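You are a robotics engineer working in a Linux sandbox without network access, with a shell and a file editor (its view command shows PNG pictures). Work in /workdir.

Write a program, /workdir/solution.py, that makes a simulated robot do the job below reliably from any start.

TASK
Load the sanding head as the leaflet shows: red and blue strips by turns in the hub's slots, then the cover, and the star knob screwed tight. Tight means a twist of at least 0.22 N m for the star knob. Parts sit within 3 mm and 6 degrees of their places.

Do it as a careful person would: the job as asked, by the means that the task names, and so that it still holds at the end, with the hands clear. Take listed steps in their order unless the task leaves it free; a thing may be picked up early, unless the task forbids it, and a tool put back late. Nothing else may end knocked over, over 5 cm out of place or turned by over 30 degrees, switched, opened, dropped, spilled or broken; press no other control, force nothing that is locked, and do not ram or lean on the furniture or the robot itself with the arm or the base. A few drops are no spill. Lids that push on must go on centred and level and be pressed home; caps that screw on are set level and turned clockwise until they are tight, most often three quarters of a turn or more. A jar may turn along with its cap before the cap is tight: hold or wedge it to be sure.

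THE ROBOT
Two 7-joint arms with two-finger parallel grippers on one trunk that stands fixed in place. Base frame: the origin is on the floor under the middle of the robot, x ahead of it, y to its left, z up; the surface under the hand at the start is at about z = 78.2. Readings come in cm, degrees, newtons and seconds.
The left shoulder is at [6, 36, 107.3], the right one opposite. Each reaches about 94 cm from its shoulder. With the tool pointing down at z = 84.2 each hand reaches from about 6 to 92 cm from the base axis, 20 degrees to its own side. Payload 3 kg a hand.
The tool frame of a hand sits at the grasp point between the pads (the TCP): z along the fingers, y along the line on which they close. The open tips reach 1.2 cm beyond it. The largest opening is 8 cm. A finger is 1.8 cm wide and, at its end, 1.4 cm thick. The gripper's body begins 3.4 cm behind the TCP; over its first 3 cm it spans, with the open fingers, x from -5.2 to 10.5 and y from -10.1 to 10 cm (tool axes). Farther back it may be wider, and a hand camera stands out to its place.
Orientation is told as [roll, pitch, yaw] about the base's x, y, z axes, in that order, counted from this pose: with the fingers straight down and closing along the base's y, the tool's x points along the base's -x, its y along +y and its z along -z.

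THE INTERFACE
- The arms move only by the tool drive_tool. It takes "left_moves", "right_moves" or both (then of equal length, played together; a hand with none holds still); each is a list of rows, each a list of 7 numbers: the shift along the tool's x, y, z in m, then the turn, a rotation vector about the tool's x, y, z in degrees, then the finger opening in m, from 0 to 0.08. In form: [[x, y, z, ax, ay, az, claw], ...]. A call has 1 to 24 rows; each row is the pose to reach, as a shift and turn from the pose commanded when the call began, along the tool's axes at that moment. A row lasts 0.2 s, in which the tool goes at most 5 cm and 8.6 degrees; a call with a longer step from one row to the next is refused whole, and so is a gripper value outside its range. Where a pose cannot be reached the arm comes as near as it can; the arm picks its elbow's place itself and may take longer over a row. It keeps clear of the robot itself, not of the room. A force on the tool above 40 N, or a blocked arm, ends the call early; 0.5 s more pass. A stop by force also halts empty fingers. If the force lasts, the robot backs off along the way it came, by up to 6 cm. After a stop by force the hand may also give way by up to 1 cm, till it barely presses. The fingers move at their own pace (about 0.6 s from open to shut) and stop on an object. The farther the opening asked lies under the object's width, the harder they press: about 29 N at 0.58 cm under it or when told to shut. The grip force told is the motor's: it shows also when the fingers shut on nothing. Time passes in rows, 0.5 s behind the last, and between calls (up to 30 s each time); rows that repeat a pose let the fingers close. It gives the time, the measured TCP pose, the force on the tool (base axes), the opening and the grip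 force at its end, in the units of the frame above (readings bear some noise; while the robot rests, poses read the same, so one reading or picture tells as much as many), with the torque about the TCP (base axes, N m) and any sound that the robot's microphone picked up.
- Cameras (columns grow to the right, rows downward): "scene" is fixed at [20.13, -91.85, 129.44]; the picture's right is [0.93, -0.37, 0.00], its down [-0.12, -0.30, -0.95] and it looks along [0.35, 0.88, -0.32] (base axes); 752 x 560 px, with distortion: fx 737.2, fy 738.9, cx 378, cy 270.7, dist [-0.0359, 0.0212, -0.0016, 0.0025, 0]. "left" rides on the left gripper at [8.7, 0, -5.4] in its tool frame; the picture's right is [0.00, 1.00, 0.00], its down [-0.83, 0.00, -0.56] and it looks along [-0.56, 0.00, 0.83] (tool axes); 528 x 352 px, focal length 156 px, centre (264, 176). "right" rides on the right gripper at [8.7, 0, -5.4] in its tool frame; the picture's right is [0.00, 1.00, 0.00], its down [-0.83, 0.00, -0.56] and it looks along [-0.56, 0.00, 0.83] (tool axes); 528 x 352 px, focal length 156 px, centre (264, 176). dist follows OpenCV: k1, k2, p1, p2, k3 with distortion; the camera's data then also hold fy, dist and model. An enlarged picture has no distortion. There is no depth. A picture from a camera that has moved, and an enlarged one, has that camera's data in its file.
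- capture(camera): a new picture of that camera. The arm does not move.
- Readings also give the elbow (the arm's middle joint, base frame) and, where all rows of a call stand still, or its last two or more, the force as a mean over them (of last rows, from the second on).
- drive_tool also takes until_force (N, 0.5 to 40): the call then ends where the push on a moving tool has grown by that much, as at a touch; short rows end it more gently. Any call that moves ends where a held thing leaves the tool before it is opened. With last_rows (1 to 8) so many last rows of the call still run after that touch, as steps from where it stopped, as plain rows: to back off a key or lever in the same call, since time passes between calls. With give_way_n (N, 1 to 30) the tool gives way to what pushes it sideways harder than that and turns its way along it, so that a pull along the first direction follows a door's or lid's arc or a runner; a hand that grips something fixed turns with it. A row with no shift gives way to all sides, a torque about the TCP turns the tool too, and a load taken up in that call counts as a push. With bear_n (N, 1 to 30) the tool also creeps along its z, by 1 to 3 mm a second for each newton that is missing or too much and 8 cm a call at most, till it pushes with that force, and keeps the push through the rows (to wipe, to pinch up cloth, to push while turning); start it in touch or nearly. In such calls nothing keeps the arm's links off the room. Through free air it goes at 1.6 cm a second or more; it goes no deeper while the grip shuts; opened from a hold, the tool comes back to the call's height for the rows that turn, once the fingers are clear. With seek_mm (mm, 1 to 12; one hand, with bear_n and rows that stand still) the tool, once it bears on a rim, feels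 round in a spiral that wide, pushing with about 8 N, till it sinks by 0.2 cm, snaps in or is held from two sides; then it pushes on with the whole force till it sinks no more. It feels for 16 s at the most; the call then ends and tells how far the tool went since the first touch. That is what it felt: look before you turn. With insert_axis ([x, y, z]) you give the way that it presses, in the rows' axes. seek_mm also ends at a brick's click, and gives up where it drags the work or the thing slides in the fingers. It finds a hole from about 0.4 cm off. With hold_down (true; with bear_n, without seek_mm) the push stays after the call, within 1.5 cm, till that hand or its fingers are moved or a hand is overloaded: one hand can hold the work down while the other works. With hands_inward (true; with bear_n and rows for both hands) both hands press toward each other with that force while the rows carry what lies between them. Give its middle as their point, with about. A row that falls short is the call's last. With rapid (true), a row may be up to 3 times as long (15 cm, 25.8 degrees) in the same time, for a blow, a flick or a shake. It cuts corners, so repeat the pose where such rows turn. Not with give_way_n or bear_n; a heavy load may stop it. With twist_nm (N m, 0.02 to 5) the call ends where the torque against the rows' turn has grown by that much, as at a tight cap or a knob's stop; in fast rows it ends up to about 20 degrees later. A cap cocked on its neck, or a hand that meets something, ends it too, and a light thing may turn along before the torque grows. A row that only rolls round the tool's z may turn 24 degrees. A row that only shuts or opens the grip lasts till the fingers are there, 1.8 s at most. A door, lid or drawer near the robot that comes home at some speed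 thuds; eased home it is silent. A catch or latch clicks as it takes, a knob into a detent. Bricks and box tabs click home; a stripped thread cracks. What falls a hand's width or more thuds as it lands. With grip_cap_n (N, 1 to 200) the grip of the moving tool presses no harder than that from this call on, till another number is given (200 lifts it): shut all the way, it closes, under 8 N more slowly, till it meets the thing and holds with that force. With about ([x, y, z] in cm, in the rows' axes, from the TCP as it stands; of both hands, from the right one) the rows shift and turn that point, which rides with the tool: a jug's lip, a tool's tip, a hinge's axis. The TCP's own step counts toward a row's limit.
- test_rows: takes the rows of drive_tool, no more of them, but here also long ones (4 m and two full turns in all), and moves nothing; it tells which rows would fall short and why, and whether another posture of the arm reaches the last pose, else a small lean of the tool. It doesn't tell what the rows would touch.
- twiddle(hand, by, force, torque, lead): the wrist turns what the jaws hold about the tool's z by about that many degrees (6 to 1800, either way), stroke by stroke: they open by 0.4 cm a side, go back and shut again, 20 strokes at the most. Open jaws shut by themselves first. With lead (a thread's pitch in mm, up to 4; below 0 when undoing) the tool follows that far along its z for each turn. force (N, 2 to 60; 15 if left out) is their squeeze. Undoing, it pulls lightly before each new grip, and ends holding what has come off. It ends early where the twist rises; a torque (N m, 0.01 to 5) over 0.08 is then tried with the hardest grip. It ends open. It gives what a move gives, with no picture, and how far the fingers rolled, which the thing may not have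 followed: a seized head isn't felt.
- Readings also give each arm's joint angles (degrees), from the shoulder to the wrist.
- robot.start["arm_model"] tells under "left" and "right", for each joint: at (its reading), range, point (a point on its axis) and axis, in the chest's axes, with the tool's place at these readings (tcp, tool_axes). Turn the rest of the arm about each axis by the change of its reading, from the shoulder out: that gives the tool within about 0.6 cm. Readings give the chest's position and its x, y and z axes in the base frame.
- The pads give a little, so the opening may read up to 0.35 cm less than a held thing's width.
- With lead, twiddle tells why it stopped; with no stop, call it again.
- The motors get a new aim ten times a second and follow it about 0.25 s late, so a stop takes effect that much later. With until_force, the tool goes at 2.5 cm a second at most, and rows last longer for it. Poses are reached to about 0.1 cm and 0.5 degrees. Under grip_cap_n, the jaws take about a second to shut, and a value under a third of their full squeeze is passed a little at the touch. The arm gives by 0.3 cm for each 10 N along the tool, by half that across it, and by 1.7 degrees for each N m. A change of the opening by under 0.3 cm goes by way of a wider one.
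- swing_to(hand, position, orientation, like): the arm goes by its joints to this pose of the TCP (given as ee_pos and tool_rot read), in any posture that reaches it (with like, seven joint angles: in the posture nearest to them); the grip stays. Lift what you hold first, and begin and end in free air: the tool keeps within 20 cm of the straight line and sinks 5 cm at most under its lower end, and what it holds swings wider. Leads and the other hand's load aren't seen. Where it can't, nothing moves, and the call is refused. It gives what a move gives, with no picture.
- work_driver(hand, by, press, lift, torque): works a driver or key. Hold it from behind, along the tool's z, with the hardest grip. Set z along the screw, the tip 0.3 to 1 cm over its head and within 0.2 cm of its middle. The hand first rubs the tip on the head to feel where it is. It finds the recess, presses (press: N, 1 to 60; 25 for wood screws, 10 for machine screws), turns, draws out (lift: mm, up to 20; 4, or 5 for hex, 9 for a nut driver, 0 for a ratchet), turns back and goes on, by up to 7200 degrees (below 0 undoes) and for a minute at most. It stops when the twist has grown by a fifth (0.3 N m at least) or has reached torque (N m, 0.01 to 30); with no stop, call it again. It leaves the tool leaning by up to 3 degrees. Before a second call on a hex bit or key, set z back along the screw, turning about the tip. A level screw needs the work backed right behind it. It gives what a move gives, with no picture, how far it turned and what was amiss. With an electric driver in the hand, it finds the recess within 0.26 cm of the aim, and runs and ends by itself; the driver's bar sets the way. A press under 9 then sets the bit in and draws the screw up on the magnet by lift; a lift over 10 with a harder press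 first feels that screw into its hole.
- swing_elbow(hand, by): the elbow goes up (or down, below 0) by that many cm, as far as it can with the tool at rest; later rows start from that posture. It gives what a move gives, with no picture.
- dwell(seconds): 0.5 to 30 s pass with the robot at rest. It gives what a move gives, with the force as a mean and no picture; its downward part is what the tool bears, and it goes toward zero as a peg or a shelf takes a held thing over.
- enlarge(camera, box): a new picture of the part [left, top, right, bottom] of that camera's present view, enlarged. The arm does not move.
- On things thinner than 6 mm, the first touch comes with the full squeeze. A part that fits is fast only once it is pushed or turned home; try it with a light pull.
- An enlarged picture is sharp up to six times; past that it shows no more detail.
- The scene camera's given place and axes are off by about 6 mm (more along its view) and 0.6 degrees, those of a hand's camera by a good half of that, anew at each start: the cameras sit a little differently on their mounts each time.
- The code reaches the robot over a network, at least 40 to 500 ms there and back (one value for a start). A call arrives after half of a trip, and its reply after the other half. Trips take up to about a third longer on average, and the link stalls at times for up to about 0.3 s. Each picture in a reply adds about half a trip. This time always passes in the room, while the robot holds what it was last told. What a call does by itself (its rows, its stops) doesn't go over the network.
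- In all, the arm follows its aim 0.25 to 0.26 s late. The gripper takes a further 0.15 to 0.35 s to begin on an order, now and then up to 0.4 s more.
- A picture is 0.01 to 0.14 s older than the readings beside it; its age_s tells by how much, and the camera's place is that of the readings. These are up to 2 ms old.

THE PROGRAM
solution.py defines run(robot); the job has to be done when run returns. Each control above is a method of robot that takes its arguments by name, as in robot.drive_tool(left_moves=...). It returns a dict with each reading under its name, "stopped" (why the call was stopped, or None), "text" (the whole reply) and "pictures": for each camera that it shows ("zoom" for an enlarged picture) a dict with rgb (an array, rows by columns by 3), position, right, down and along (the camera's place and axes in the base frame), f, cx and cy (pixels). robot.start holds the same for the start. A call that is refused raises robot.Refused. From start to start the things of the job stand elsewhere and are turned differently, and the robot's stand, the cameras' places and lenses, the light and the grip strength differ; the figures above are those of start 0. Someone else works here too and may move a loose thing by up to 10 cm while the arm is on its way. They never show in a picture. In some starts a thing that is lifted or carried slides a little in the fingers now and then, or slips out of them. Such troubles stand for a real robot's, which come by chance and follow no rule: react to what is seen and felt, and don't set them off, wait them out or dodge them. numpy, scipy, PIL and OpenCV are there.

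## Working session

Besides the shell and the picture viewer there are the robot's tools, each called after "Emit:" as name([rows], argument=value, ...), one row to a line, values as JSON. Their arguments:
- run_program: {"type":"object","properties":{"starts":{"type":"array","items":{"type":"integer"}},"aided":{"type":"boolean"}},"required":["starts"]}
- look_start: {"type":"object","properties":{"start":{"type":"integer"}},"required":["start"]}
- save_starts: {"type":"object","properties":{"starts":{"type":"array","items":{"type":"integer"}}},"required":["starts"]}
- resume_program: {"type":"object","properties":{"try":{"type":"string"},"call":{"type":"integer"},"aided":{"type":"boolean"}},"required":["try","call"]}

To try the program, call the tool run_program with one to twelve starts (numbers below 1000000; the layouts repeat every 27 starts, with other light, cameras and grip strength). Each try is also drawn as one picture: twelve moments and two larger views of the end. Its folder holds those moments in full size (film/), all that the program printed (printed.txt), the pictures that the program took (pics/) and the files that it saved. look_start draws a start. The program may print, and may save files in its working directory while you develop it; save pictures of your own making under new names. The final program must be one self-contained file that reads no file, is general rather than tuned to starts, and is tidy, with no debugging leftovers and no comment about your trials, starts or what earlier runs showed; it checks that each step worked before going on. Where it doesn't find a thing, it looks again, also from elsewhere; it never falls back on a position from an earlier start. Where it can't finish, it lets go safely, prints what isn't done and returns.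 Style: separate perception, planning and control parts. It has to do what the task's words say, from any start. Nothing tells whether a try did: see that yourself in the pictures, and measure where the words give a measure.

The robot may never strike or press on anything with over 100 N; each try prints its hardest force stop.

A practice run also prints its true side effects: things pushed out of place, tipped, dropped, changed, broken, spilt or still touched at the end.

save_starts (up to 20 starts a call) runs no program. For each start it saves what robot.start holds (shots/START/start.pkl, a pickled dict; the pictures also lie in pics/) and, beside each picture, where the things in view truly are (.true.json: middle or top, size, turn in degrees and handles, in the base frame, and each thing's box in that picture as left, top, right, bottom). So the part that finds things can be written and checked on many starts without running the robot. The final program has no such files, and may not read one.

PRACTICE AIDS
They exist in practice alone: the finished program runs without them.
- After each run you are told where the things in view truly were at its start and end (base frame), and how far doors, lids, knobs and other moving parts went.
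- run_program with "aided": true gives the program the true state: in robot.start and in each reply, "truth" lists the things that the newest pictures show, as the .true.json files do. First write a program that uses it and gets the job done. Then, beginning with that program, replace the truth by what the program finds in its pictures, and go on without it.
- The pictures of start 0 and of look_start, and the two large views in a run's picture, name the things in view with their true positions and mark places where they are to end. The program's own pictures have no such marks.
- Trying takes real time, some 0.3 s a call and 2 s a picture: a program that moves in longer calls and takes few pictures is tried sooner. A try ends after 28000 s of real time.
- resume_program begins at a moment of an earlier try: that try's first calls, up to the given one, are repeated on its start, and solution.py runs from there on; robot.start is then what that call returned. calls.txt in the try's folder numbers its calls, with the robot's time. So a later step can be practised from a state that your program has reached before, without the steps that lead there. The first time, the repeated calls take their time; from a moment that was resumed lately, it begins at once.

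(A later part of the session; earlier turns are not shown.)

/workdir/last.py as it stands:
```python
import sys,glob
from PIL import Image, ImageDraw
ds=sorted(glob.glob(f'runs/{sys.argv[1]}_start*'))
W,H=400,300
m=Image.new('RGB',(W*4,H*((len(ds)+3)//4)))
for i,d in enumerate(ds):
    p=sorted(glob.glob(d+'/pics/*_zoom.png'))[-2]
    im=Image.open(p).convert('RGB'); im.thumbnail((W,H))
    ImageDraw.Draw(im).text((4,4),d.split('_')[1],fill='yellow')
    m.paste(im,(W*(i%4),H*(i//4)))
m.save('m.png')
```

Emit:
run_program(starts=[145,149,124,125,126,127])

```text
start 145: the program ran to its end; ended at 917 s after 373 calls; force stops 0; side effects: none; picture: runs/044_start145/film.png
truly, at the start (base frame, cm): red sanding strip middle [60.5, 9.4, 81.6], turned -92.0 degrees; blue sanding strip middle [65.1, 9.3, 81.6], turned -92.0 degrees; red sanding strip middle [74.3, 9.0, 81.6], turned -92.0 degrees; blue sanding strip middle [69.7, 9.2, 81.6], turned -92.0 degrees; red sanding strip middle [65.4, -21.5, 81.6], turned -91.0 degrees; blue sanding strip middle [78.9, 8.9, 81.6], turned -92.0 degrees; red sanding strip middle [70.0, -21.6, 81.6], turned -91.0 degrees; blue sanding strip middle [60.8, -21.5, 81.6], turned -91.0 degrees; red sanding strip middle [74.6, -21.7, 81.6], turned -91.0 degrees; blue sanding strip middle [79.2, -21.7, 81.6], turned -91.0 degrees; hub cover middle [63.1, 23.3, 79.9], turned 75.0 degrees; star knob middle [72.5, -35.4, 80.4], turned 120.0 degrees; parts board middle [69.9, 13.6, 79.3], turned -92.0 degrees; rough wooden holder middle [63.5, 37.0, 81.4], turned -160.0 degrees; parts board middle [69.9, -26.1, 79.3], turned -91.0 degrees; rough wooden holder middle [72.0, 39.0, 81.4], turned -162.0 degrees
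truly, at the end (base frame, cm): red sanding strip middle [64.4, -0.9, 84.2], turned 124.0 degrees; blue sanding strip middle [70.4, -9.6, 84.2], turned -56.0 degrees; red sanding strip middle [70.7, -1.0, 84.2], turned 52.0 degrees; blue sanding strip middle [62.5, -3.4, 84.2], turned 160.0 degrees; red sanding strip middle [62.4, -6.7, 84.2], turned -163.0 degrees; blue sanding strip middle [72.5, -3.7, 84.2], turned 16.0 degrees; red sanding strip middle [67.3, -10.5, 84.2], turned -92.0 degrees; blue sanding strip middle [64.2, -9.4, 84.2], turned -128.0 degrees; red sanding strip middle [72.4, -7.0, 84.2], turned -20.0 degrees; blue sanding strip middle [67.6, 0.1, 84.2], turned 88.0 degrees; hub cover middle [67.4, -5.3, 87.6], turned 63.0 degrees; star knob middle [67.4, -5.2, 89.7], turned -140.0 degrees; rough wooden holder middle [63.5, 37.0, 81.4], turned -160.0 degrees; speed dial middle [68.9, -51.8, 80.7], turned to 90.0 degrees (shut 0.0, open 180.0); rough wooden holder middle [70.0, 54.0, 81.4], turned -110.0 degrees; hand brush middle [67.0, 73.0, 82.1], turned -82.0 degrees
truly, parts that move: grinder switch slides from 0 (shut) to 12 (open) mm: -0 at the start, -0 to -0 on the way, -0 at the end; speed dial turns from 0 (shut) to 180 (open) degrees: 90 at the start, 90 to 90 on the way, 90 at the end; sanding pad turns from 0 (shut) to 360 (open) degrees: -0 at the start, -0 to -0 on the way, -0 at the end
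Setback: the star knob is not where it was.
Done: all parts are home, and the star knob is tightened to 0.55 N m.

start 149: the program ran to its end; ended at 930 s after 348 calls; force stops 0; side effects: none; picture: runs/044_start149/film.png
truly, at the start (base frame, cm): red sanding strip middle [67.0, 25.9, 81.6], turned -91.0 degrees; blue sanding strip middle [71.6, 25.8, 81.6], turned -91.0 degrees; red sanding strip middle [80.8, 25.6, 81.6], turned -91.0 degrees; blue sanding strip middle [76.2, 25.7, 81.6], turned -91.0 degrees; red sanding strip middle [69.9, -5.5, 81.6], turned -90.0 degrees; blue sanding strip middle [85.4, 25.5, 81.6], turned -91.0 degrees; red sanding strip middle [74.5, -5.5, 81.6], turned -90.0 degrees; blue sanding strip middle [65.3, -5.5, 81.6], turned -90.0 degrees; red sanding strip middle [79.1, -5.5, 81.6], turned -90.0 degrees; blue sanding strip middle [83.7, -5.5, 81.6], turned -90.0 degrees; hub cover middle [79.1, 35.9, 79.9], turned 22.0 degrees; star knob middle [81.7, -24.7, 79.5], turned -88.0 degrees; parts board middle [74.5, -10.0, 79.3], turned -90.0 degrees; slotted hub middle [72.5, 10.0, 83.8], turned -90.0 degrees; parts board middle [76.3, 30.2, 79.3], turned -91.0 degrees
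truly, at the end (base frame, cm): red sanding strip middle [69.2, 14.3, 84.2], turned 127.0 degrees; blue sanding strip middle [67.3, 11.5, 84.2], turned 163.0 degrees; red sanding strip middle [75.4, 14.4, 84.2], turned 55.0 degrees; blue sanding strip middle [77.4, 11.8, 84.2], turned 19.0 degrees; red sanding strip middle [77.5, 8.5, 84.2], turned -17.0 degrees; blue sanding strip middle [72.3, 15.3, 84.2], turned 91.0 degrees; red sanding strip middle [67.4, 8.3, 84.2], turned -161.0 degrees; blue sanding strip middle [69.4, 5.7, 84.2], turned -125.0 degrees; red sanding strip middle [72.5, 4.7, 84.2], turned -89.0 degrees; blue sanding strip middle [75.6, 5.8, 84.2], turned -53.0 degrees; hub cover middle [72.5, 10.1, 87.6], turned 9.0 degrees; star knob middle [72.4, 10.0, 89.7], turned 146.0 degrees; rough wooden holder middle [68.5, 52.0, 81.4], turned -160.0 degrees; rough wooden holder middle [77.0, 54.0, 81.4], turned -162.0 degrees; speed dial middle [73.9, -36.8, 80.7], turned to 90.0 degrees (shut 0.0, open 180.0); rough wooden holder middle [75.0, 69.0, 81.4], turned -110.0 degrees
truly, parts that move: grinder switch slides from 0 (shut) to 12 (open) mm: -0 at the start, -0 to -0 on the way, -0 at the end; speed dial turns from 0 (shut) to 180 (open) degrees: 90 at the start, 90 to 90 on the way, 90 at the end; sanding pad turns from 0 (shut) to 360 (open) degrees: -0 at the start, -0 to -0 on the way, -0 at the end
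Done: all parts are home, and the star knob is tightened to 0.68 N m.

start 124: the program ran to its end; ended at 841 s after 326 calls; force stops 0; side effects: none; picture: runs/044_start124/film.png
truly, at the start (base frame, cm): red sanding strip middle [70.5, 7.1, 81.6], turned -92.0 degrees; blue sanding strip middle [75.1, 6.9, 81.6], turned -92.0 degrees; red sanding strip middle [84.3, 6.5, 81.6], turned -92.0 degrees; blue sanding strip middle [79.7, 6.7, 81.6], turned -92.0 degrees; red sanding strip middle [71.6, -24.9, 81.6], turned -93.0 degrees; blue sanding strip middle [88.9, 6.3, 81.6], turned -92.0 degrees; red sanding strip middle [76.2, -25.1, 81.6], turned -93.0 degrees; blue sanding strip middle [67.0, -24.6, 81.6], turned -93.0 degrees; red sanding strip middle [80.8, -25.3, 81.6], turned -93.0 degrees; blue sanding strip middle [85.4, -25.6, 81.6], turned -93.0 degrees; hub cover middle [82.6, 15.8, 79.9], turned 154.0 degrees; star knob middle [68.6, -39.5, 80.4], turned 132.0 degrees; parts board middle [76.0, -29.6, 79.3], turned -93.0 degrees; slotted hub middle [77.5, -10.0, 83.8], turned -90.0 degrees; parts board middle [79.9, 11.2, 79.3], turned -92.0 degrees; rough wooden holder middle [73.5, 32.0, 81.4], turned -160.0 degrees
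truly, at the end (base frame, cm): red sanding strip middle [74.5, -5.6, 84.2], turned 125.0 degrees; blue sanding strip middle [80.6, -14.3, 84.2], turned -55.0 degrees; red sanding strip middle [72.5, -11.6, 84.2], turned -163.0 degrees; blue sanding strip middle [72.5, -8.3, 84.2], turned 161.0 degrees; red sanding strip middle [77.5, -15.3, 84.2], turned -91.0 degrees; blue sanding strip middle [74.4, -14.2, 84.2], turned -127.0 degrees; red sanding strip middle [82.6, -11.7, 84.2], turned -19.0 degrees; blue sanding strip middle [82.6, -8.4, 84.2], turned 17.0 degrees; red sanding strip middle [80.7, -5.7, 84.2], turned 53.0 degrees; blue sanding strip middle [77.6, -4.7, 84.2], turned 89.0 degrees; hub cover middle [77.6, -9.9, 87.6], turned 93.0 degrees; star knob middle [77.5, -10.0, 89.7], turned 100.0 degrees; rough wooden holder middle [73.5, 32.0, 81.4], turned -160.0 degrees; rough wooden holder middle [80.0, 49.0, 81.4], turned -110.0 degrees
truly, parts that move: grinder switch slides from 0 (shut) to 12 (open) mm: -0 at the start, -0 to -0 on the way, -0 at the end; speed dial turns from 0 (shut) to 180 (open) degrees: 90 at the start, 90 to 90 on the way, 90 at the end
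Done: all parts are home, and the star knob is tightened to 0.63 N m.

start 125: the program ran to its end; ended at 1129 s after 414 calls; force stops 0; side effects: none; picture: runs/044_start125/film.png
truly, at the start (base frame, cm): red sanding strip middle [63.8, 10.3, 81.6], turned -92.0 degrees; blue sanding strip middle [68.4, 10.1, 81.6], turned -92.0 degrees; red sanding strip middle [77.6, 9.8, 81.6], turned -92.0 degrees; blue sanding strip middle [73.0, 10.0, 81.6], turned -92.0 degrees; red sanding strip middle [67.3, -21.9, 81.6], turned -80.0 degrees; blue sanding strip middle [82.2, 9.7, 81.6], turned -92.0 degrees; red sanding strip middle [71.8, -21.0, 81.6], turned -80.0 degrees; blue sanding strip middle [62.7, -22.7, 81.6], turned -80.0 degrees; red sanding strip middle [76.3, -20.2, 81.6], turned -80.0 degrees; blue sanding strip middle [80.9, -19.4, 81.6], turned -80.0 degrees; hub cover middle [69.9, 20.6, 79.9], turned -154.0 degrees; star knob middle [76.7, -38.7, 80.0], turned -169.0 degrees; parts board middle [73.2, 14.5, 79.3], turned -92.0 degrees; rough wooden holder middle [68.5, 37.0, 81.4], turned -160.0 degrees; parts board middle [72.6, -25.5, 79.3], turned -80.0 degrees; rough wooden holder middle [77.0, 39.0, 81.4], turned -162.0 degrees
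truly, at the end (base frame, cm): red sanding strip middle [69.5, -0.7, 84.2], turned 125.0 degrees; blue sanding strip middle [69.4, -9.3, 84.2], turned -127.0 degrees; red sanding strip middle [75.8, -0.8, 84.2], turned 53.0 degrees; blue sanding strip middle [67.5, -3.3, 84.2], turned 161.0 degrees; red sanding strip middle [67.5, -6.6, 84.2], turned -163.0 degrees; blue sanding strip middle [77.6, -3.5, 84.2], turned 17.0 degrees; red sanding strip middle [72.5, -10.4, 84.2], turned -91.0 degrees; blue sanding strip middle [72.6, 0.2, 84.2], turned 89.0 degrees; red sanding strip middle [77.6, -6.8, 84.2], turned -19.0 degrees; blue sanding strip middle [75.6, -9.4, 84.2], turned -55.0 degrees; hub cover middle [72.6, -5.1, 87.6], turned -139.0 degrees; star knob middle [72.5, -5.1, 89.7], turned -81.0 degrees; rough wooden holder middle [68.5, 37.0, 81.4], turned -160.0 degrees; speed dial middle [73.9, -51.8, 80.7], turned to 90.0 degrees (shut 0.0, open 180.0); rough wooden holder middle [75.0, 54.0, 81.4], turned -110.0 degrees; hand brush middle [72.0, 73.0, 82.1], turned -82.0 degrees
truly, parts that move: speed dial turns from 0 (shut) to 180 (open) degrees: 90 at the start, 90 to 90 on the way, 90 at the end; grinder switch slides from 0 (shut) to 12 (open) mm: -0 at the start, -0 to -0 on the way, -0 at the end; sanding pad turns from 0 (shut) to 360 (open) degrees: -0 at the start, -0 to -0 on the way, -0 at the end; spindle lock button slides from 0 (shut) to 4 (open) mm: -0 at the start, -0 to -0 on the way, -0 at the end
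Setback: the red strip slipped out of the fingers.
Done: all parts are home, and the star knob is tightened to 0.68 N m.

start 126: the program ran to its end; ended at 790 s after 324 calls; force stops 0; side effects: none; picture: runs/044_start126/film.png
truly, at the start (base frame, cm): red sanding strip middle [63.0, 25.0, 81.6], turned -86.0 degrees; blue sanding strip middle [67.6, 25.2, 81.6], turned -86.0 degrees; red sanding strip middle [76.8, 25.8, 81.6], turned -86.0 degrees; blue sanding strip middle [72.2, 25.5, 81.6], turned -86.0 degrees; red sanding strip middle [61.5, -8.1, 81.6], turned -87.0 degrees; blue sanding strip middle [81.4, 26.1, 81.6], turned -86.0 degrees; red sanding strip middle [66.1, -7.8, 81.6], turned -87.0 degrees; blue sanding strip middle [56.9, -8.4, 81.6], turned -87.0 degrees; red sanding strip middle [70.7, -7.6, 81.6], turned -87.0 degrees; blue sanding strip middle [75.3, -7.3, 81.6], turned -87.0 degrees; hub cover middle [73.6, 37.3, 79.9], turned -96.0 degrees; star knob middle [60.3, -14.7, 80.4], turned 32.0 degrees; grinder switch middle [79.8, -34.6, 85.0], slid to -0.0 (shut 0.0, open 1.2); speed dial middle [68.9, -36.8, 80.7], turned to 90.0 degrees (shut 0.0, open 180.0); angle grinder middle [76.4, -33.8, 81.6], turned -4.0 degrees; parts board middle [66.4, -12.3, 79.3], turned -87.0 degrees
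truly, at the end (base frame, cm): red sanding strip middle [70.8, 14.2, 84.2], turned 53.0 degrees; blue sanding strip middle [62.6, 11.7, 84.2], turned 161.0 degrees; red sanding strip middle [64.5, 14.3, 84.2], turned 125.0 degrees; blue sanding strip middle [72.6, 11.6, 84.2], turned 17.0 degrees; red sanding strip middle [62.5, 8.4, 84.2], turned -163.0 degrees; blue sanding strip middle [67.7, 15.3, 84.2], turned 89.0 degrees; red sanding strip middle [72.6, 8.3, 84.2], turned -19.0 degrees; blue sanding strip middle [64.5, 5.7, 84.2], turned -127.0 degrees; red sanding strip middle [67.6, 4.7, 84.2], turned -91.0 degrees; blue sanding strip middle [70.6, 5.7, 84.2], turned -55.0 degrees; hub cover middle [67.6, 10.0, 87.6], turned -126.0 degrees; star knob middle [67.6, 10.0, 89.7], turned 11.0 degrees; rough wooden holder middle [63.5, 52.0, 81.4], turned -160.0 degrees; rough wooden holder middle [72.0, 54.0, 81.4], turned -162.0 degrees; speed dial middle [68.9, -36.8, 80.7], turned to 90.0 degrees (shut 0.0, open 180.0); rough wooden holder middle [70.0, 69.0, 81.4], turned -110.0 degrees
truly, parts that move: grinder switch slides from 0 (shut) to 12 (open) mm: -0 at the start, -0 to -0 on the way, -0 at the end; speed dial turns from 0 (shut) to 180 (open) degrees: 90 at the start, 90 to 90 on the way, 90 at the end
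Done: all parts are home, and the star knob is tightened to 0.64 N m.

start 127: the program ran to its end; ended at 1004 s after 362 calls; force stops 0; side effects: none; picture: runs/044_start127/film.png
truly, at the start (base frame, cm): red sanding strip middle [68.1, 15.2, 81.6], turned -85.0 degrees; blue sanding strip middle [72.7, 15.6, 81.6], turned -85.0 degrees; red sanding strip middle [81.9, 16.4, 81.6], turned -85.0 degrees; blue sanding strip middle [77.3, 16.0, 81.6], turned -85.0 degrees; red sanding strip middle [66.8, -15.3, 81.6], turned -89.0 degrees; blue sanding strip middle [86.5, 16.8, 81.6], turned -85.0 degrees; red sanding strip middle [71.4, -15.2, 81.6], turned -89.0 degrees; blue sanding strip middle [62.2, -15.4, 81.6], turned -89.0 degrees; red sanding strip middle [76.0, -15.1, 81.6], turned -89.0 degrees; blue sanding strip middle [80.6, -15.0, 81.6], turned -89.0 degrees; hub cover middle [75.1, 28.7, 79.9], turned -153.0 degrees; star knob middle [74.4, -27.3, 80.4], turned -99.0 degrees; rough wooden holder middle [68.5, 42.0, 81.4], turned -160.0 degrees; parts board middle [76.9, 20.5, 79.3], turned -85.0 degrees; parts board middle [71.5, -19.7, 79.3], turned -89.0 degrees; rough wooden holder middle [77.0, 44.0, 81.4], turned -162.0 degrees
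truly, at the end (base frame, cm): red sanding strip middle [75.8, 4.1, 84.2], turned 52.0 degrees; blue sanding strip middle [67.6, 1.7, 84.2], turned 160.0 degrees; red sanding strip middle [77.6, -1.9, 84.2], turned -20.0 degrees; blue sanding strip middle [77.7, 1.3, 84.2], turned 16.0 degrees; red sanding strip middle [67.5, -1.6, 84.2], turned -164.0 degrees; blue sanding strip middle [72.8, 5.2, 84.2], turned 88.0 degrees; red sanding strip middle [69.6, 4.3, 84.2], turned 124.0 degrees; blue sanding strip middle [69.3, -4.3, 84.2], turned -128.0 degrees; red sanding strip middle [72.4, -5.4, 84.2], turned -92.0 degrees; blue sanding strip middle [75.6, -4.5, 84.2], turned -56.0 degrees; hub cover middle [72.6, -0.2, 87.6], turned -152.0 degrees; star knob middle [72.6, -0.1, 89.7], turned -132.0 degrees; rough wooden holder middle [68.5, 42.0, 81.4], turned -160.0 degrees; speed dial middle [73.9, -46.8, 80.7], turned to 90.0 degrees (shut 0.0, open 180.0); rough wooden holder middle [75.0, 59.0, 81.4], turned -110.0 degrees; rough wooden holder middle [77.0, 44.0, 81.4], turned -162.0 degrees
truly, parts that move: grinder switch slides from 0 (shut) to 12 (open) mm: -0 at the start, -0 to -0 on the way, -0 at the end; speed dial turns from 0 (shut) to 180 (open) degrees: 90 at the start, 90 to 90 on the way, 90 at the end
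Setback: the cover is not where it was.
Done: all parts are home, and the star knob is tightened to 0.76 N m.
```

Emit:
run_program(starts=[128,129,130,131,132,133])

```text
start 128: the program ran to its end; ended at 915 s after 356 calls; force stops 0; side effects: none; picture: runs/045_start128/film.png
truly, at the start (base frame, cm): red sanding strip middle [66.7, 10.4, 81.6], turned -88.0 degrees; blue sanding strip middle [71.3, 10.5, 81.6], turned -88.0 degrees; red sanding strip middle [80.5, 10.8, 81.6], turned -88.0 degrees; blue sanding strip middle [75.9, 10.7, 81.6], turned -88.0 degrees; red sanding strip middle [69.9, -22.4, 81.6], turned -92.0 degrees; blue sanding strip middle [85.1, 11.0, 81.6], turned -88.0 degrees; red sanding strip middle [74.5, -22.6, 81.6], turned -92.0 degrees; blue sanding strip middle [65.3, -22.2, 81.6], turned -92.0 degrees; red sanding strip middle [79.1, -22.8, 81.6], turned -92.0 degrees; blue sanding strip middle [83.7, -23.0, 81.6], turned -92.0 degrees; hub cover middle [78.5, 21.5, 79.9], turned -15.0 degrees; star knob middle [69.7, -34.8, 80.4], turned 75.0 degrees; parts board middle [75.7, 15.2, 79.3], turned -88.0 degrees; slotted hub middle [72.5, -5.0, 83.8], turned -90.0 degrees; rough wooden holder middle [68.5, 37.0, 81.4], turned -160.0 degrees; parts board middle [74.3, -27.1, 79.3], turned -92.0 degrees
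truly, at the end (base frame, cm): red sanding strip middle [67.4, -6.7, 84.2], turned -162.0 degrees; blue sanding strip middle [67.4, -3.4, 84.2], turned 162.0 degrees; red sanding strip middle [75.5, -0.8, 84.2], turned 54.0 degrees; blue sanding strip middle [77.5, -3.5, 84.2], turned 18.0 degrees; red sanding strip middle [69.3, -0.8, 84.2], turned 126.0 degrees; blue sanding strip middle [72.4, 0.2, 84.2], turned 90.0 degrees; red sanding strip middle [72.4, -10.4, 84.2], turned -90.0 degrees; blue sanding strip middle [75.5, -9.4, 84.2], turned -54.0 degrees; red sanding strip middle [77.4, -6.8, 84.2], turned -19.0 degrees; blue sanding strip middle [69.3, -9.4, 84.2], turned -126.0 degrees; hub cover middle [72.4, -5.2, 87.6], turned -13.0 degrees; star knob middle [72.4, -5.1, 89.7], turned 40.0 degrees; rough wooden holder middle [68.5, 37.0, 81.4], turned -160.0 degrees; speed dial middle [73.9, -51.8, 80.7], turned to 90.0 degrees (shut 0.0, open 180.0); rough wooden holder middle [75.0, 54.0, 81.4], turned -110.0 degrees; hand brush middle [72.0, 73.0, 82.1], turned -82.0 degrees
truly, parts that move: speed dial turns from 0 (shut) to 180 (open) degrees: 90 at the start, 90 to 90 on the way, 90 at the end; grinder switch slides from 0 (shut) to 12 (open) mm: -0 at the start, -0 to -0 on the way, -0 at the end
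Setback: the red strip slipped out of the fingers.
Done: all parts are home, and the star knob is tightened to 0.68 N m.

start 129: the program ran to its end; ended at 860 s after 350 calls; force stops 0; side effects: none; picture: runs/045_start129/film.png
truly, at the start (base frame, cm): red sanding strip middle [69.5, 13.6, 81.6], turned -89.0 degrees; blue sanding strip middle [74.1, 13.7, 81.6], turned -89.0 degrees; red sanding strip middle [83.3, 13.8, 81.6], turned -89.0 degrees; blue sanding strip middle [78.7, 13.8, 81.6], turned -89.0 degrees; red sanding strip middle [71.8, -20.2, 81.6], turned -87.0 degrees; blue sanding strip middle [87.9, 13.9, 81.6], turned -89.0 degrees; red sanding strip middle [76.4, -20.0, 81.6], turned -87.0 degrees; blue sanding strip middle [67.2, -20.4, 81.6], turned -87.0 degrees; red sanding strip middle [81.0, -19.8, 81.6], turned -87.0 degrees; blue sanding strip middle [85.6, -19.6, 81.6], turned -87.0 degrees; hub cover middle [76.1, 25.6, 79.9], turned -134.0 degrees; star knob middle [79.2, -27.4, 80.4], turned -31.0 degrees; parts board middle [76.6, -24.5, 79.3], turned -87.0 degrees; grinder switch middle [89.8, -44.6, 85.0], slid to -0.0 (shut 0.0, open 1.2); slotted hub middle [77.5, 0.0, 83.8], turned -90.0 degrees
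truly, at the end (base frame, cm): red sanding strip middle [80.8, 4.3, 84.2], turned 53.0 degrees; blue sanding strip middle [77.7, 5.3, 84.2], turned 89.0 degrees; red sanding strip middle [82.6, -1.7, 84.2], turned -19.0 degrees; blue sanding strip middle [82.6, 1.6, 84.2], turned 17.0 degrees; red sanding strip middle [72.5, -1.5, 84.2], turned -163.0 degrees; blue sanding strip middle [72.6, 1.8, 84.2], turned 161.0 degrees; red sanding strip middle [74.5, 4.4, 84.2], turned 125.0 degrees; blue sanding strip middle [74.4, -4.2, 84.2], turned -127.0 degrees; red sanding strip middle [77.5, -5.2, 84.2], turned -91.0 degrees; blue sanding strip middle [80.6, -4.3, 84.2], turned -55.0 degrees; hub cover middle [77.6, 0.1, 87.6], turned -119.0 degrees; star knob middle [77.6, 0.0, 89.7], turned -64.0 degrees; rough wooden holder middle [73.5, 42.0, 81.4], turned -160.0 degrees; speed dial middle [78.9, -46.8, 80.7], turned to 90.0 degrees (shut 0.0, open 180.0)
truly, parts that move: grinder switch slides from 0 (shut) to 12 (open) mm: -0 at the start, -0 to -0 on the way, -0 at the end; speed dial turns from 0 (shut) to 180 (open) degrees: 90 at the start, 90 to 90 on the way, 90 at the end
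Setback: the red strip slipped out of the fingers.
Done: all parts are home, and the star knob is tightened to 0.66 N m.

start 130: the program ran to its end; ended at 1289 s after 527 calls; force stops 0; side effects: none; picture: runs/045_start130/film.png
truly, at the start (base frame, cm): red sanding strip middle [58.9, 10.5, 81.6], turned -85.0 degrees; blue sanding strip middle [63.5, 10.9, 81.6], turned -85.0 degrees; red sanding strip middle [72.7, 11.6, 81.6], turned -85.0 degrees; blue sanding strip middle [68.1, 11.2, 81.6], turned -85.0 degrees; red sanding strip middle [63.2, -19.8, 81.6], turned -87.0 degrees; blue sanding strip middle [77.3, 12.0, 81.6], turned -85.0 degrees; red sanding strip middle [67.8, -19.6, 81.6], turned -87.0 degrees; blue sanding strip middle [58.6, -20.1, 81.6], turned -87.0 degrees; red sanding strip middle [72.4, -19.4, 81.6], turned -87.0 degrees; blue sanding strip middle [77.0, -19.2, 81.6], turned -87.0 degrees; hub cover middle [63.8, 20.7, 79.9], turned 108.0 degrees; star knob middle [63.7, -39.6, 79.5], turned -97.0 degrees; parts board middle [68.0, -24.1, 79.3], turned -87.0 degrees; slotted hub middle [67.5, -5.0, 83.8], turned -90.0 degrees; rough wooden holder middle [87.5, -28.1, 84.1], turned -82.0 degrees; speed dial middle [68.9, -51.8, 80.7], turned to 90.0 degrees (shut 0.0, open 180.0)
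truly, at the end (base frame, cm): red sanding strip middle [62.3, -1.7, 84.2], turned 126.0 degrees; blue sanding strip middle [60.4, -4.4, 84.2], turned 162.0 degrees; red sanding strip middle [68.5, -1.7, 84.2], turned 54.0 degrees; blue sanding strip middle [70.4, -4.4, 84.2], turned 18.0 degrees; red sanding strip middle [60.4, -7.7, 84.2], turned -162.0 degrees; blue sanding strip middle [65.4, -0.7, 84.2], turned 90.0 degrees; red sanding strip middle [65.4, -11.3, 84.2], turned -90.0 degrees; blue sanding strip middle [62.3, -10.3, 84.2], turned -126.0 degrees; red sanding strip middle [70.4, -7.7, 84.2], turned -18.0 degrees; blue sanding strip middle [68.5, -10.3, 84.2], turned -54.0 degrees; hub cover middle [65.5, -6.0, 87.6], turned 94.0 degrees; star knob middle [65.4, -6.0, 89.7], turned -143.0 degrees; rough wooden holder middle [63.5, 37.0, 81.4], turned -160.0 degrees; speed dial middle [68.9, -51.8, 80.7], turned to 90.0 degrees (shut 0.0, open 180.0); rough wooden holder middle [70.0, 54.0, 81.4], turned -110.0 degrees; hand brush middle [67.0, 73.0, 82.1], turned -82.0 degrees
truly, parts that move: speed dial turns from 0 (shut) to 180 (open) degrees: 90 at the start, 90 to 90 on the way, 90 at the end; grinder switch slides from 0 (shut) to 12 (open) mm: -0 at the start, -0 to -0 on the way, -0 at the end
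Setback: the blue strip slipped out of the fingers.
Setback: the fingers did not close on the blue strip.
Setback: the blue strip slipped out of the fingers.
Setback: the right arm fell short by 2.4 cm and 1 degrees.
Done: all parts are home, and the star knob is tightened to 0.69 N m.

start 131: the program ran to its end; ended at 821 s after 339 calls; force stops 0; side effects: none; picture: runs/045_start131/film.png
truly, at the start (base frame, cm): red sanding strip middle [64.4, 6.5, 81.6], turned -85.0 degrees; blue sanding strip middle [68.9, 6.9, 81.6], turned -85.0 degrees; red sanding strip middle [78.1, 7.7, 81.6], turned -85.0 degrees; blue sanding strip middle [73.5, 7.3, 81.6], turned -85.0 degrees; red sanding strip middle [69.9, -25.5, 81.6], turned -90.0 degrees; blue sanding strip middle [82.7, 8.1, 81.6], turned -85.0 degrees; red sanding strip middle [74.5, -25.5, 81.6], turned -90.0 degrees; blue sanding strip middle [65.3, -25.5, 81.6], turned -90.0 degrees; red sanding strip middle [79.1, -25.5, 81.6], turned -90.0 degrees; blue sanding strip middle [83.7, -25.5, 81.6], turned -90.0 degrees; hub cover middle [73.3, 18.1, 79.9], turned -37.0 degrees; star knob middle [69.3, -44.4, 79.5], turned 168.0 degrees; rough wooden holder middle [68.5, 32.0, 81.4], turned -160.0 degrees; parts board middle [73.1, 11.8, 79.3], turned -85.0 degrees; rough wooden holder middle [77.0, 34.0, 81.4], turned -162.0 degrees; rough wooden holder middle [85.5, 36.5, 81.4], turned -157.0 degrees
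truly, at the end (base frame, cm): red sanding strip middle [69.8, -5.4, 84.2], turned 123.0 degrees; blue sanding strip middle [77.8, -8.4, 84.2], turned 15.0 degrees; red sanding strip middle [67.6, -11.2, 84.2], turned -165.0 degrees; blue sanding strip middle [67.7, -7.9, 84.2], turned 159.0 degrees; red sanding strip middle [72.4, -15.1, 84.2], turned -93.0 degrees; blue sanding strip middle [69.3, -14.0, 84.2], turned -129.0 degrees; red sanding strip middle [77.6, -11.7, 84.2], turned -21.0 degrees; blue sanding strip middle [75.6, -14.3, 84.2], turned -57.0 degrees; red sanding strip middle [76.0, -5.7, 84.2], turned 51.0 degrees; blue sanding strip middle [73.0, -4.6, 84.2], turned 87.0 degrees; hub cover middle [72.7, -9.8, 87.6], turned -129.0 degrees; star knob middle [72.7, -9.8, 89.7], turned 174.0 degrees; rough wooden holder middle [68.5, 32.0, 81.4], turned -160.0 degrees; speed dial middle [73.9, -56.8, 80.7], turned to 90.0 degrees (shut 0.0, open 180.0); rough wooden holder middle [75.0, 49.0, 81.4], turned -110.0 degrees; rough wooden holder middle [77.0, 34.0, 81.4], turned -162.0 degrees
truly, parts that move: speed dial turns from 0 (shut) to 180 (open) degrees: 90 at the start, 90 to 90 on the way, 90 at the end; grinder switch slides from 0 (shut) to 12 (open) mm: -0 at the start, -0 to -0 on the way, -0 at the end
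Done: all parts are home, and the star knob is tightened to 0.67 N m.

start 132: the program ran to its end; ended at 967 s after 345 calls; force stops 0; side effects: none; picture: runs/045_start132/film.png
truly, at the start (base frame, cm): red sanding strip middle [67.1, 15.2, 81.6], turned -88.0 degrees; blue sanding strip middle [71.7, 15.4, 81.6], turned -88.0 degrees; red sanding strip middle [80.9, 15.8, 81.6], turned -88.0 degrees; blue sanding strip middle [76.3, 15.6, 81.6], turned -88.0 degrees; red sanding strip middle [68.6, -16.5, 81.6], turned -104.0 degrees; blue sanding strip middle [85.5, 16.0, 81.6], turned -88.0 degrees; red sanding strip middle [73.1, -17.6, 81.6], turned -104.0 degrees; blue sanding strip middle [64.1, -15.4, 81.6], turned -104.0 degrees; red sanding strip middle [77.6, -18.7, 81.6], turned -104.0 degrees; blue sanding strip middle [82.0, -19.7, 81.6], turned -104.0 degrees; hub cover middle [76.1, 29.7, 79.9], turned -88.0 degrees; star knob middle [65.2, -29.3, 80.4], turned 145.0 degrees; parts board middle [72.0, -21.9, 79.3], turned -104.0 degrees; parts board middle [76.1, 20.1, 79.3], turned -88.0 degrees; rough wooden holder middle [68.5, 42.0, 81.4], turned -160.0 degrees; slotted hub middle [72.5, 0.0, 83.8], turned -90.0 degrees
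truly, at the end (base frame, cm): red sanding strip middle [67.3, -1.6, 84.2], turned -165.0 degrees; blue sanding strip middle [67.5, 1.6, 84.2], turned 159.0 degrees; red sanding strip middle [75.8, 3.8, 84.2], turned 51.0 degrees; blue sanding strip middle [77.6, 1.1, 84.2], turned 15.0 degrees; red sanding strip middle [69.6, 4.2, 84.2], turned 123.0 degrees; blue sanding strip middle [72.7, 5.0, 84.2], turned 87.0 degrees; red sanding strip middle [72.1, -5.6, 84.2], turned -93.0 degrees; blue sanding strip middle [69.1, -4.4, 84.2], turned -129.0 degrees; red sanding strip middle [77.4, -2.2, 84.2], turned -21.0 degrees; blue sanding strip middle [75.3, -4.7, 84.2], turned -57.0 degrees; hub cover middle [72.4, -0.4, 87.6], turned -152.0 degrees; star knob middle [72.4, -0.3, 89.7], turned 112.0 degrees; rough wooden holder middle [68.5, 42.0, 81.4], turned -160.0 degrees; speed dial middle [73.9, -46.8, 80.7], turned to 90.0 degrees (shut 0.0, open 180.0); rough wooden holder middle [75.0, 59.0, 81.4], turned -110.0 degrees; rough wooden holder middle [77.0, 44.0, 81.4], turned -162.0 degrees
truly, parts that move: grinder switch slides from 0 (shut) to 12 (open) mm: -0 at the start, -0 to -0 on the way, -0 at the end; speed dial turns from 0 (shut) to 180 (open) degrees: 90 at the start, 90 to 90 on the way, 90 at the end; sanding pad turns from 0 (shut) to 360 (open) degrees: -0 at the start, -0 to -0 on the way, -0 at the end
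Done: all parts are home, and the star knob is tightened to 0.65 N m.

start 133: the program ran to its end; ended at 916 s after 324 calls; force stops 0; side effects: none; picture: runs/045_start133/film.png
truly, at the start (base frame, cm): red sanding strip middle [57.7, 15.1, 81.6], turned -91.0 degrees; blue sanding strip middle [62.3, 15.0, 81.6], turned -91.0 degrees; red sanding strip middle [71.5, 14.8, 81.6], turned -91.0 degrees; blue sanding strip middle [66.9, 14.9, 81.6], turned -91.0 degrees; red sanding strip middle [63.1, -15.0, 81.6], turned -88.0 degrees; blue sanding strip middle [76.1, 14.7, 81.6], turned -91.0 degrees; red sanding strip middle [67.7, -14.8, 81.6], turned -88.0 degrees; blue sanding strip middle [58.5, -15.2, 81.6], turned -88.0 degrees; red sanding strip middle [72.2, -14.7, 81.6], turned -88.0 degrees; blue sanding strip middle [76.8, -14.5, 81.6], turned -88.0 degrees; hub cover middle [69.3, 26.5, 79.9], turned 81.0 degrees; star knob middle [65.2, -28.8, 80.4], turned 110.0 degrees; parts board middle [67.8, -19.3, 79.3], turned -88.0 degrees; rough wooden holder middle [63.5, 42.0, 81.4], turned -160.0 degrees; parts board middle [67.0, 19.4, 79.3], turned -91.0 degrees; grinder switch middle [79.8, -44.6, 85.0], slid to -0.0 (shut 0.0, open 1.2)
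truly, at the end (base frame, cm): red sanding strip middle [64.4, 4.2, 84.2], turned 124.0 degrees; blue sanding strip middle [62.4, 1.6, 84.2], turned 160.0 degrees; red sanding strip middle [70.7, 4.0, 84.2], turned 52.0 degrees; blue sanding strip middle [67.6, 5.1, 84.2], turned 88.0 degrees; red sanding strip middle [62.3, -1.6, 84.2], turned -164.0 degrees; blue sanding strip middle [72.5, 1.3, 84.2], turned 16.0 degrees; red sanding strip middle [67.2, -5.4, 84.2], turned -92.0 degrees; blue sanding strip middle [64.1, -4.3, 84.2], turned -128.0 degrees; red sanding strip middle [72.4, -2.0, 84.2], turned -20.0 degrees; blue sanding strip middle [70.4, -4.5, 84.2], turned -56.0 degrees; hub cover middle [67.4, -0.2, 87.6], turned 65.0 degrees; star knob middle [67.4, -0.2, 89.7], turned 98.0 degrees; rough wooden holder middle [63.5, 42.0, 81.4], turned -160.0 degrees; speed dial middle [68.9, -46.8, 80.7], turned to 90.0 degrees (shut 0.0, open 180.0); rough wooden holder middle [70.0, 59.0, 81.4], turned -110.0 degrees; rough wooden holder middle [72.0, 44.0, 81.4], turned -162.0 degrees
truly, parts that move: grinder switch slides from 0 (shut) to 12 (open) mm: -0 at the start, -0 to -0 on the way, -0 at the end; speed dial turns from 0 (shut) to 180 (open) degrees: 90 at the start, 90 to 90 on the way, 90 at the end
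Done: all parts are home, and the star knob is tightened to 0.62 N m.
```

```bash
cd /workdir && cmp solution.py final_v2.py && echo same && wc -l solution.py && python last.py 044 && cp m.png m044.png && python last.py 045 && cp m.png m045.png; grep -nE "open\(|truth|imwrite|\.save\(|pickle|start ?[0-9]" solution.py | head
```

```text
same
2162 solution.py
```

View /workdir/m044.png

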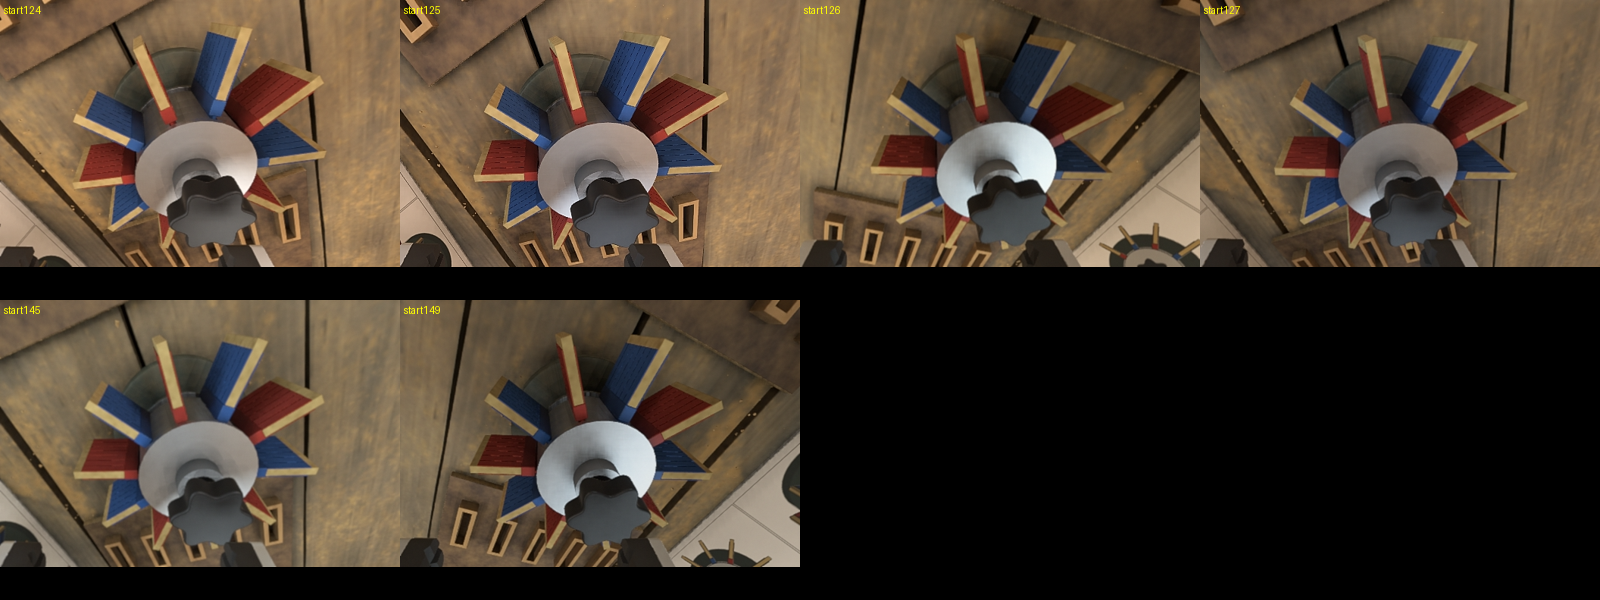

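View /workdir/m045.png

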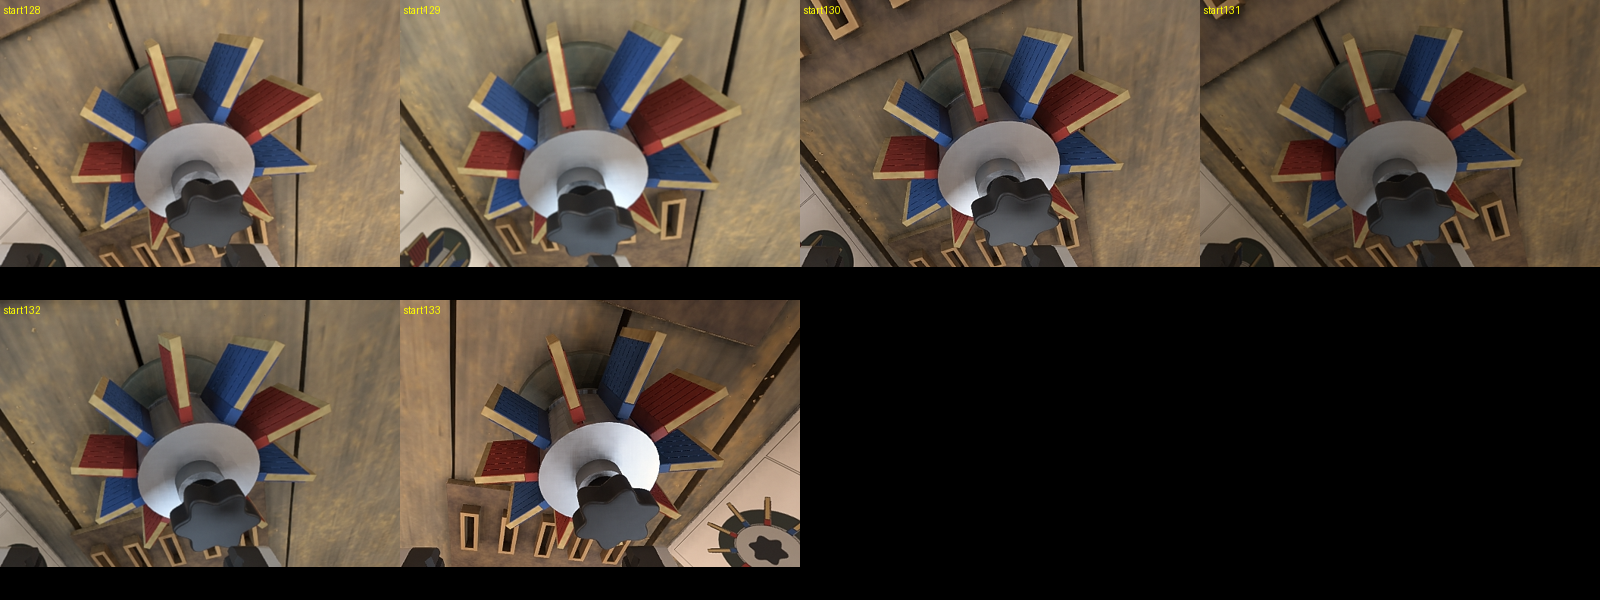

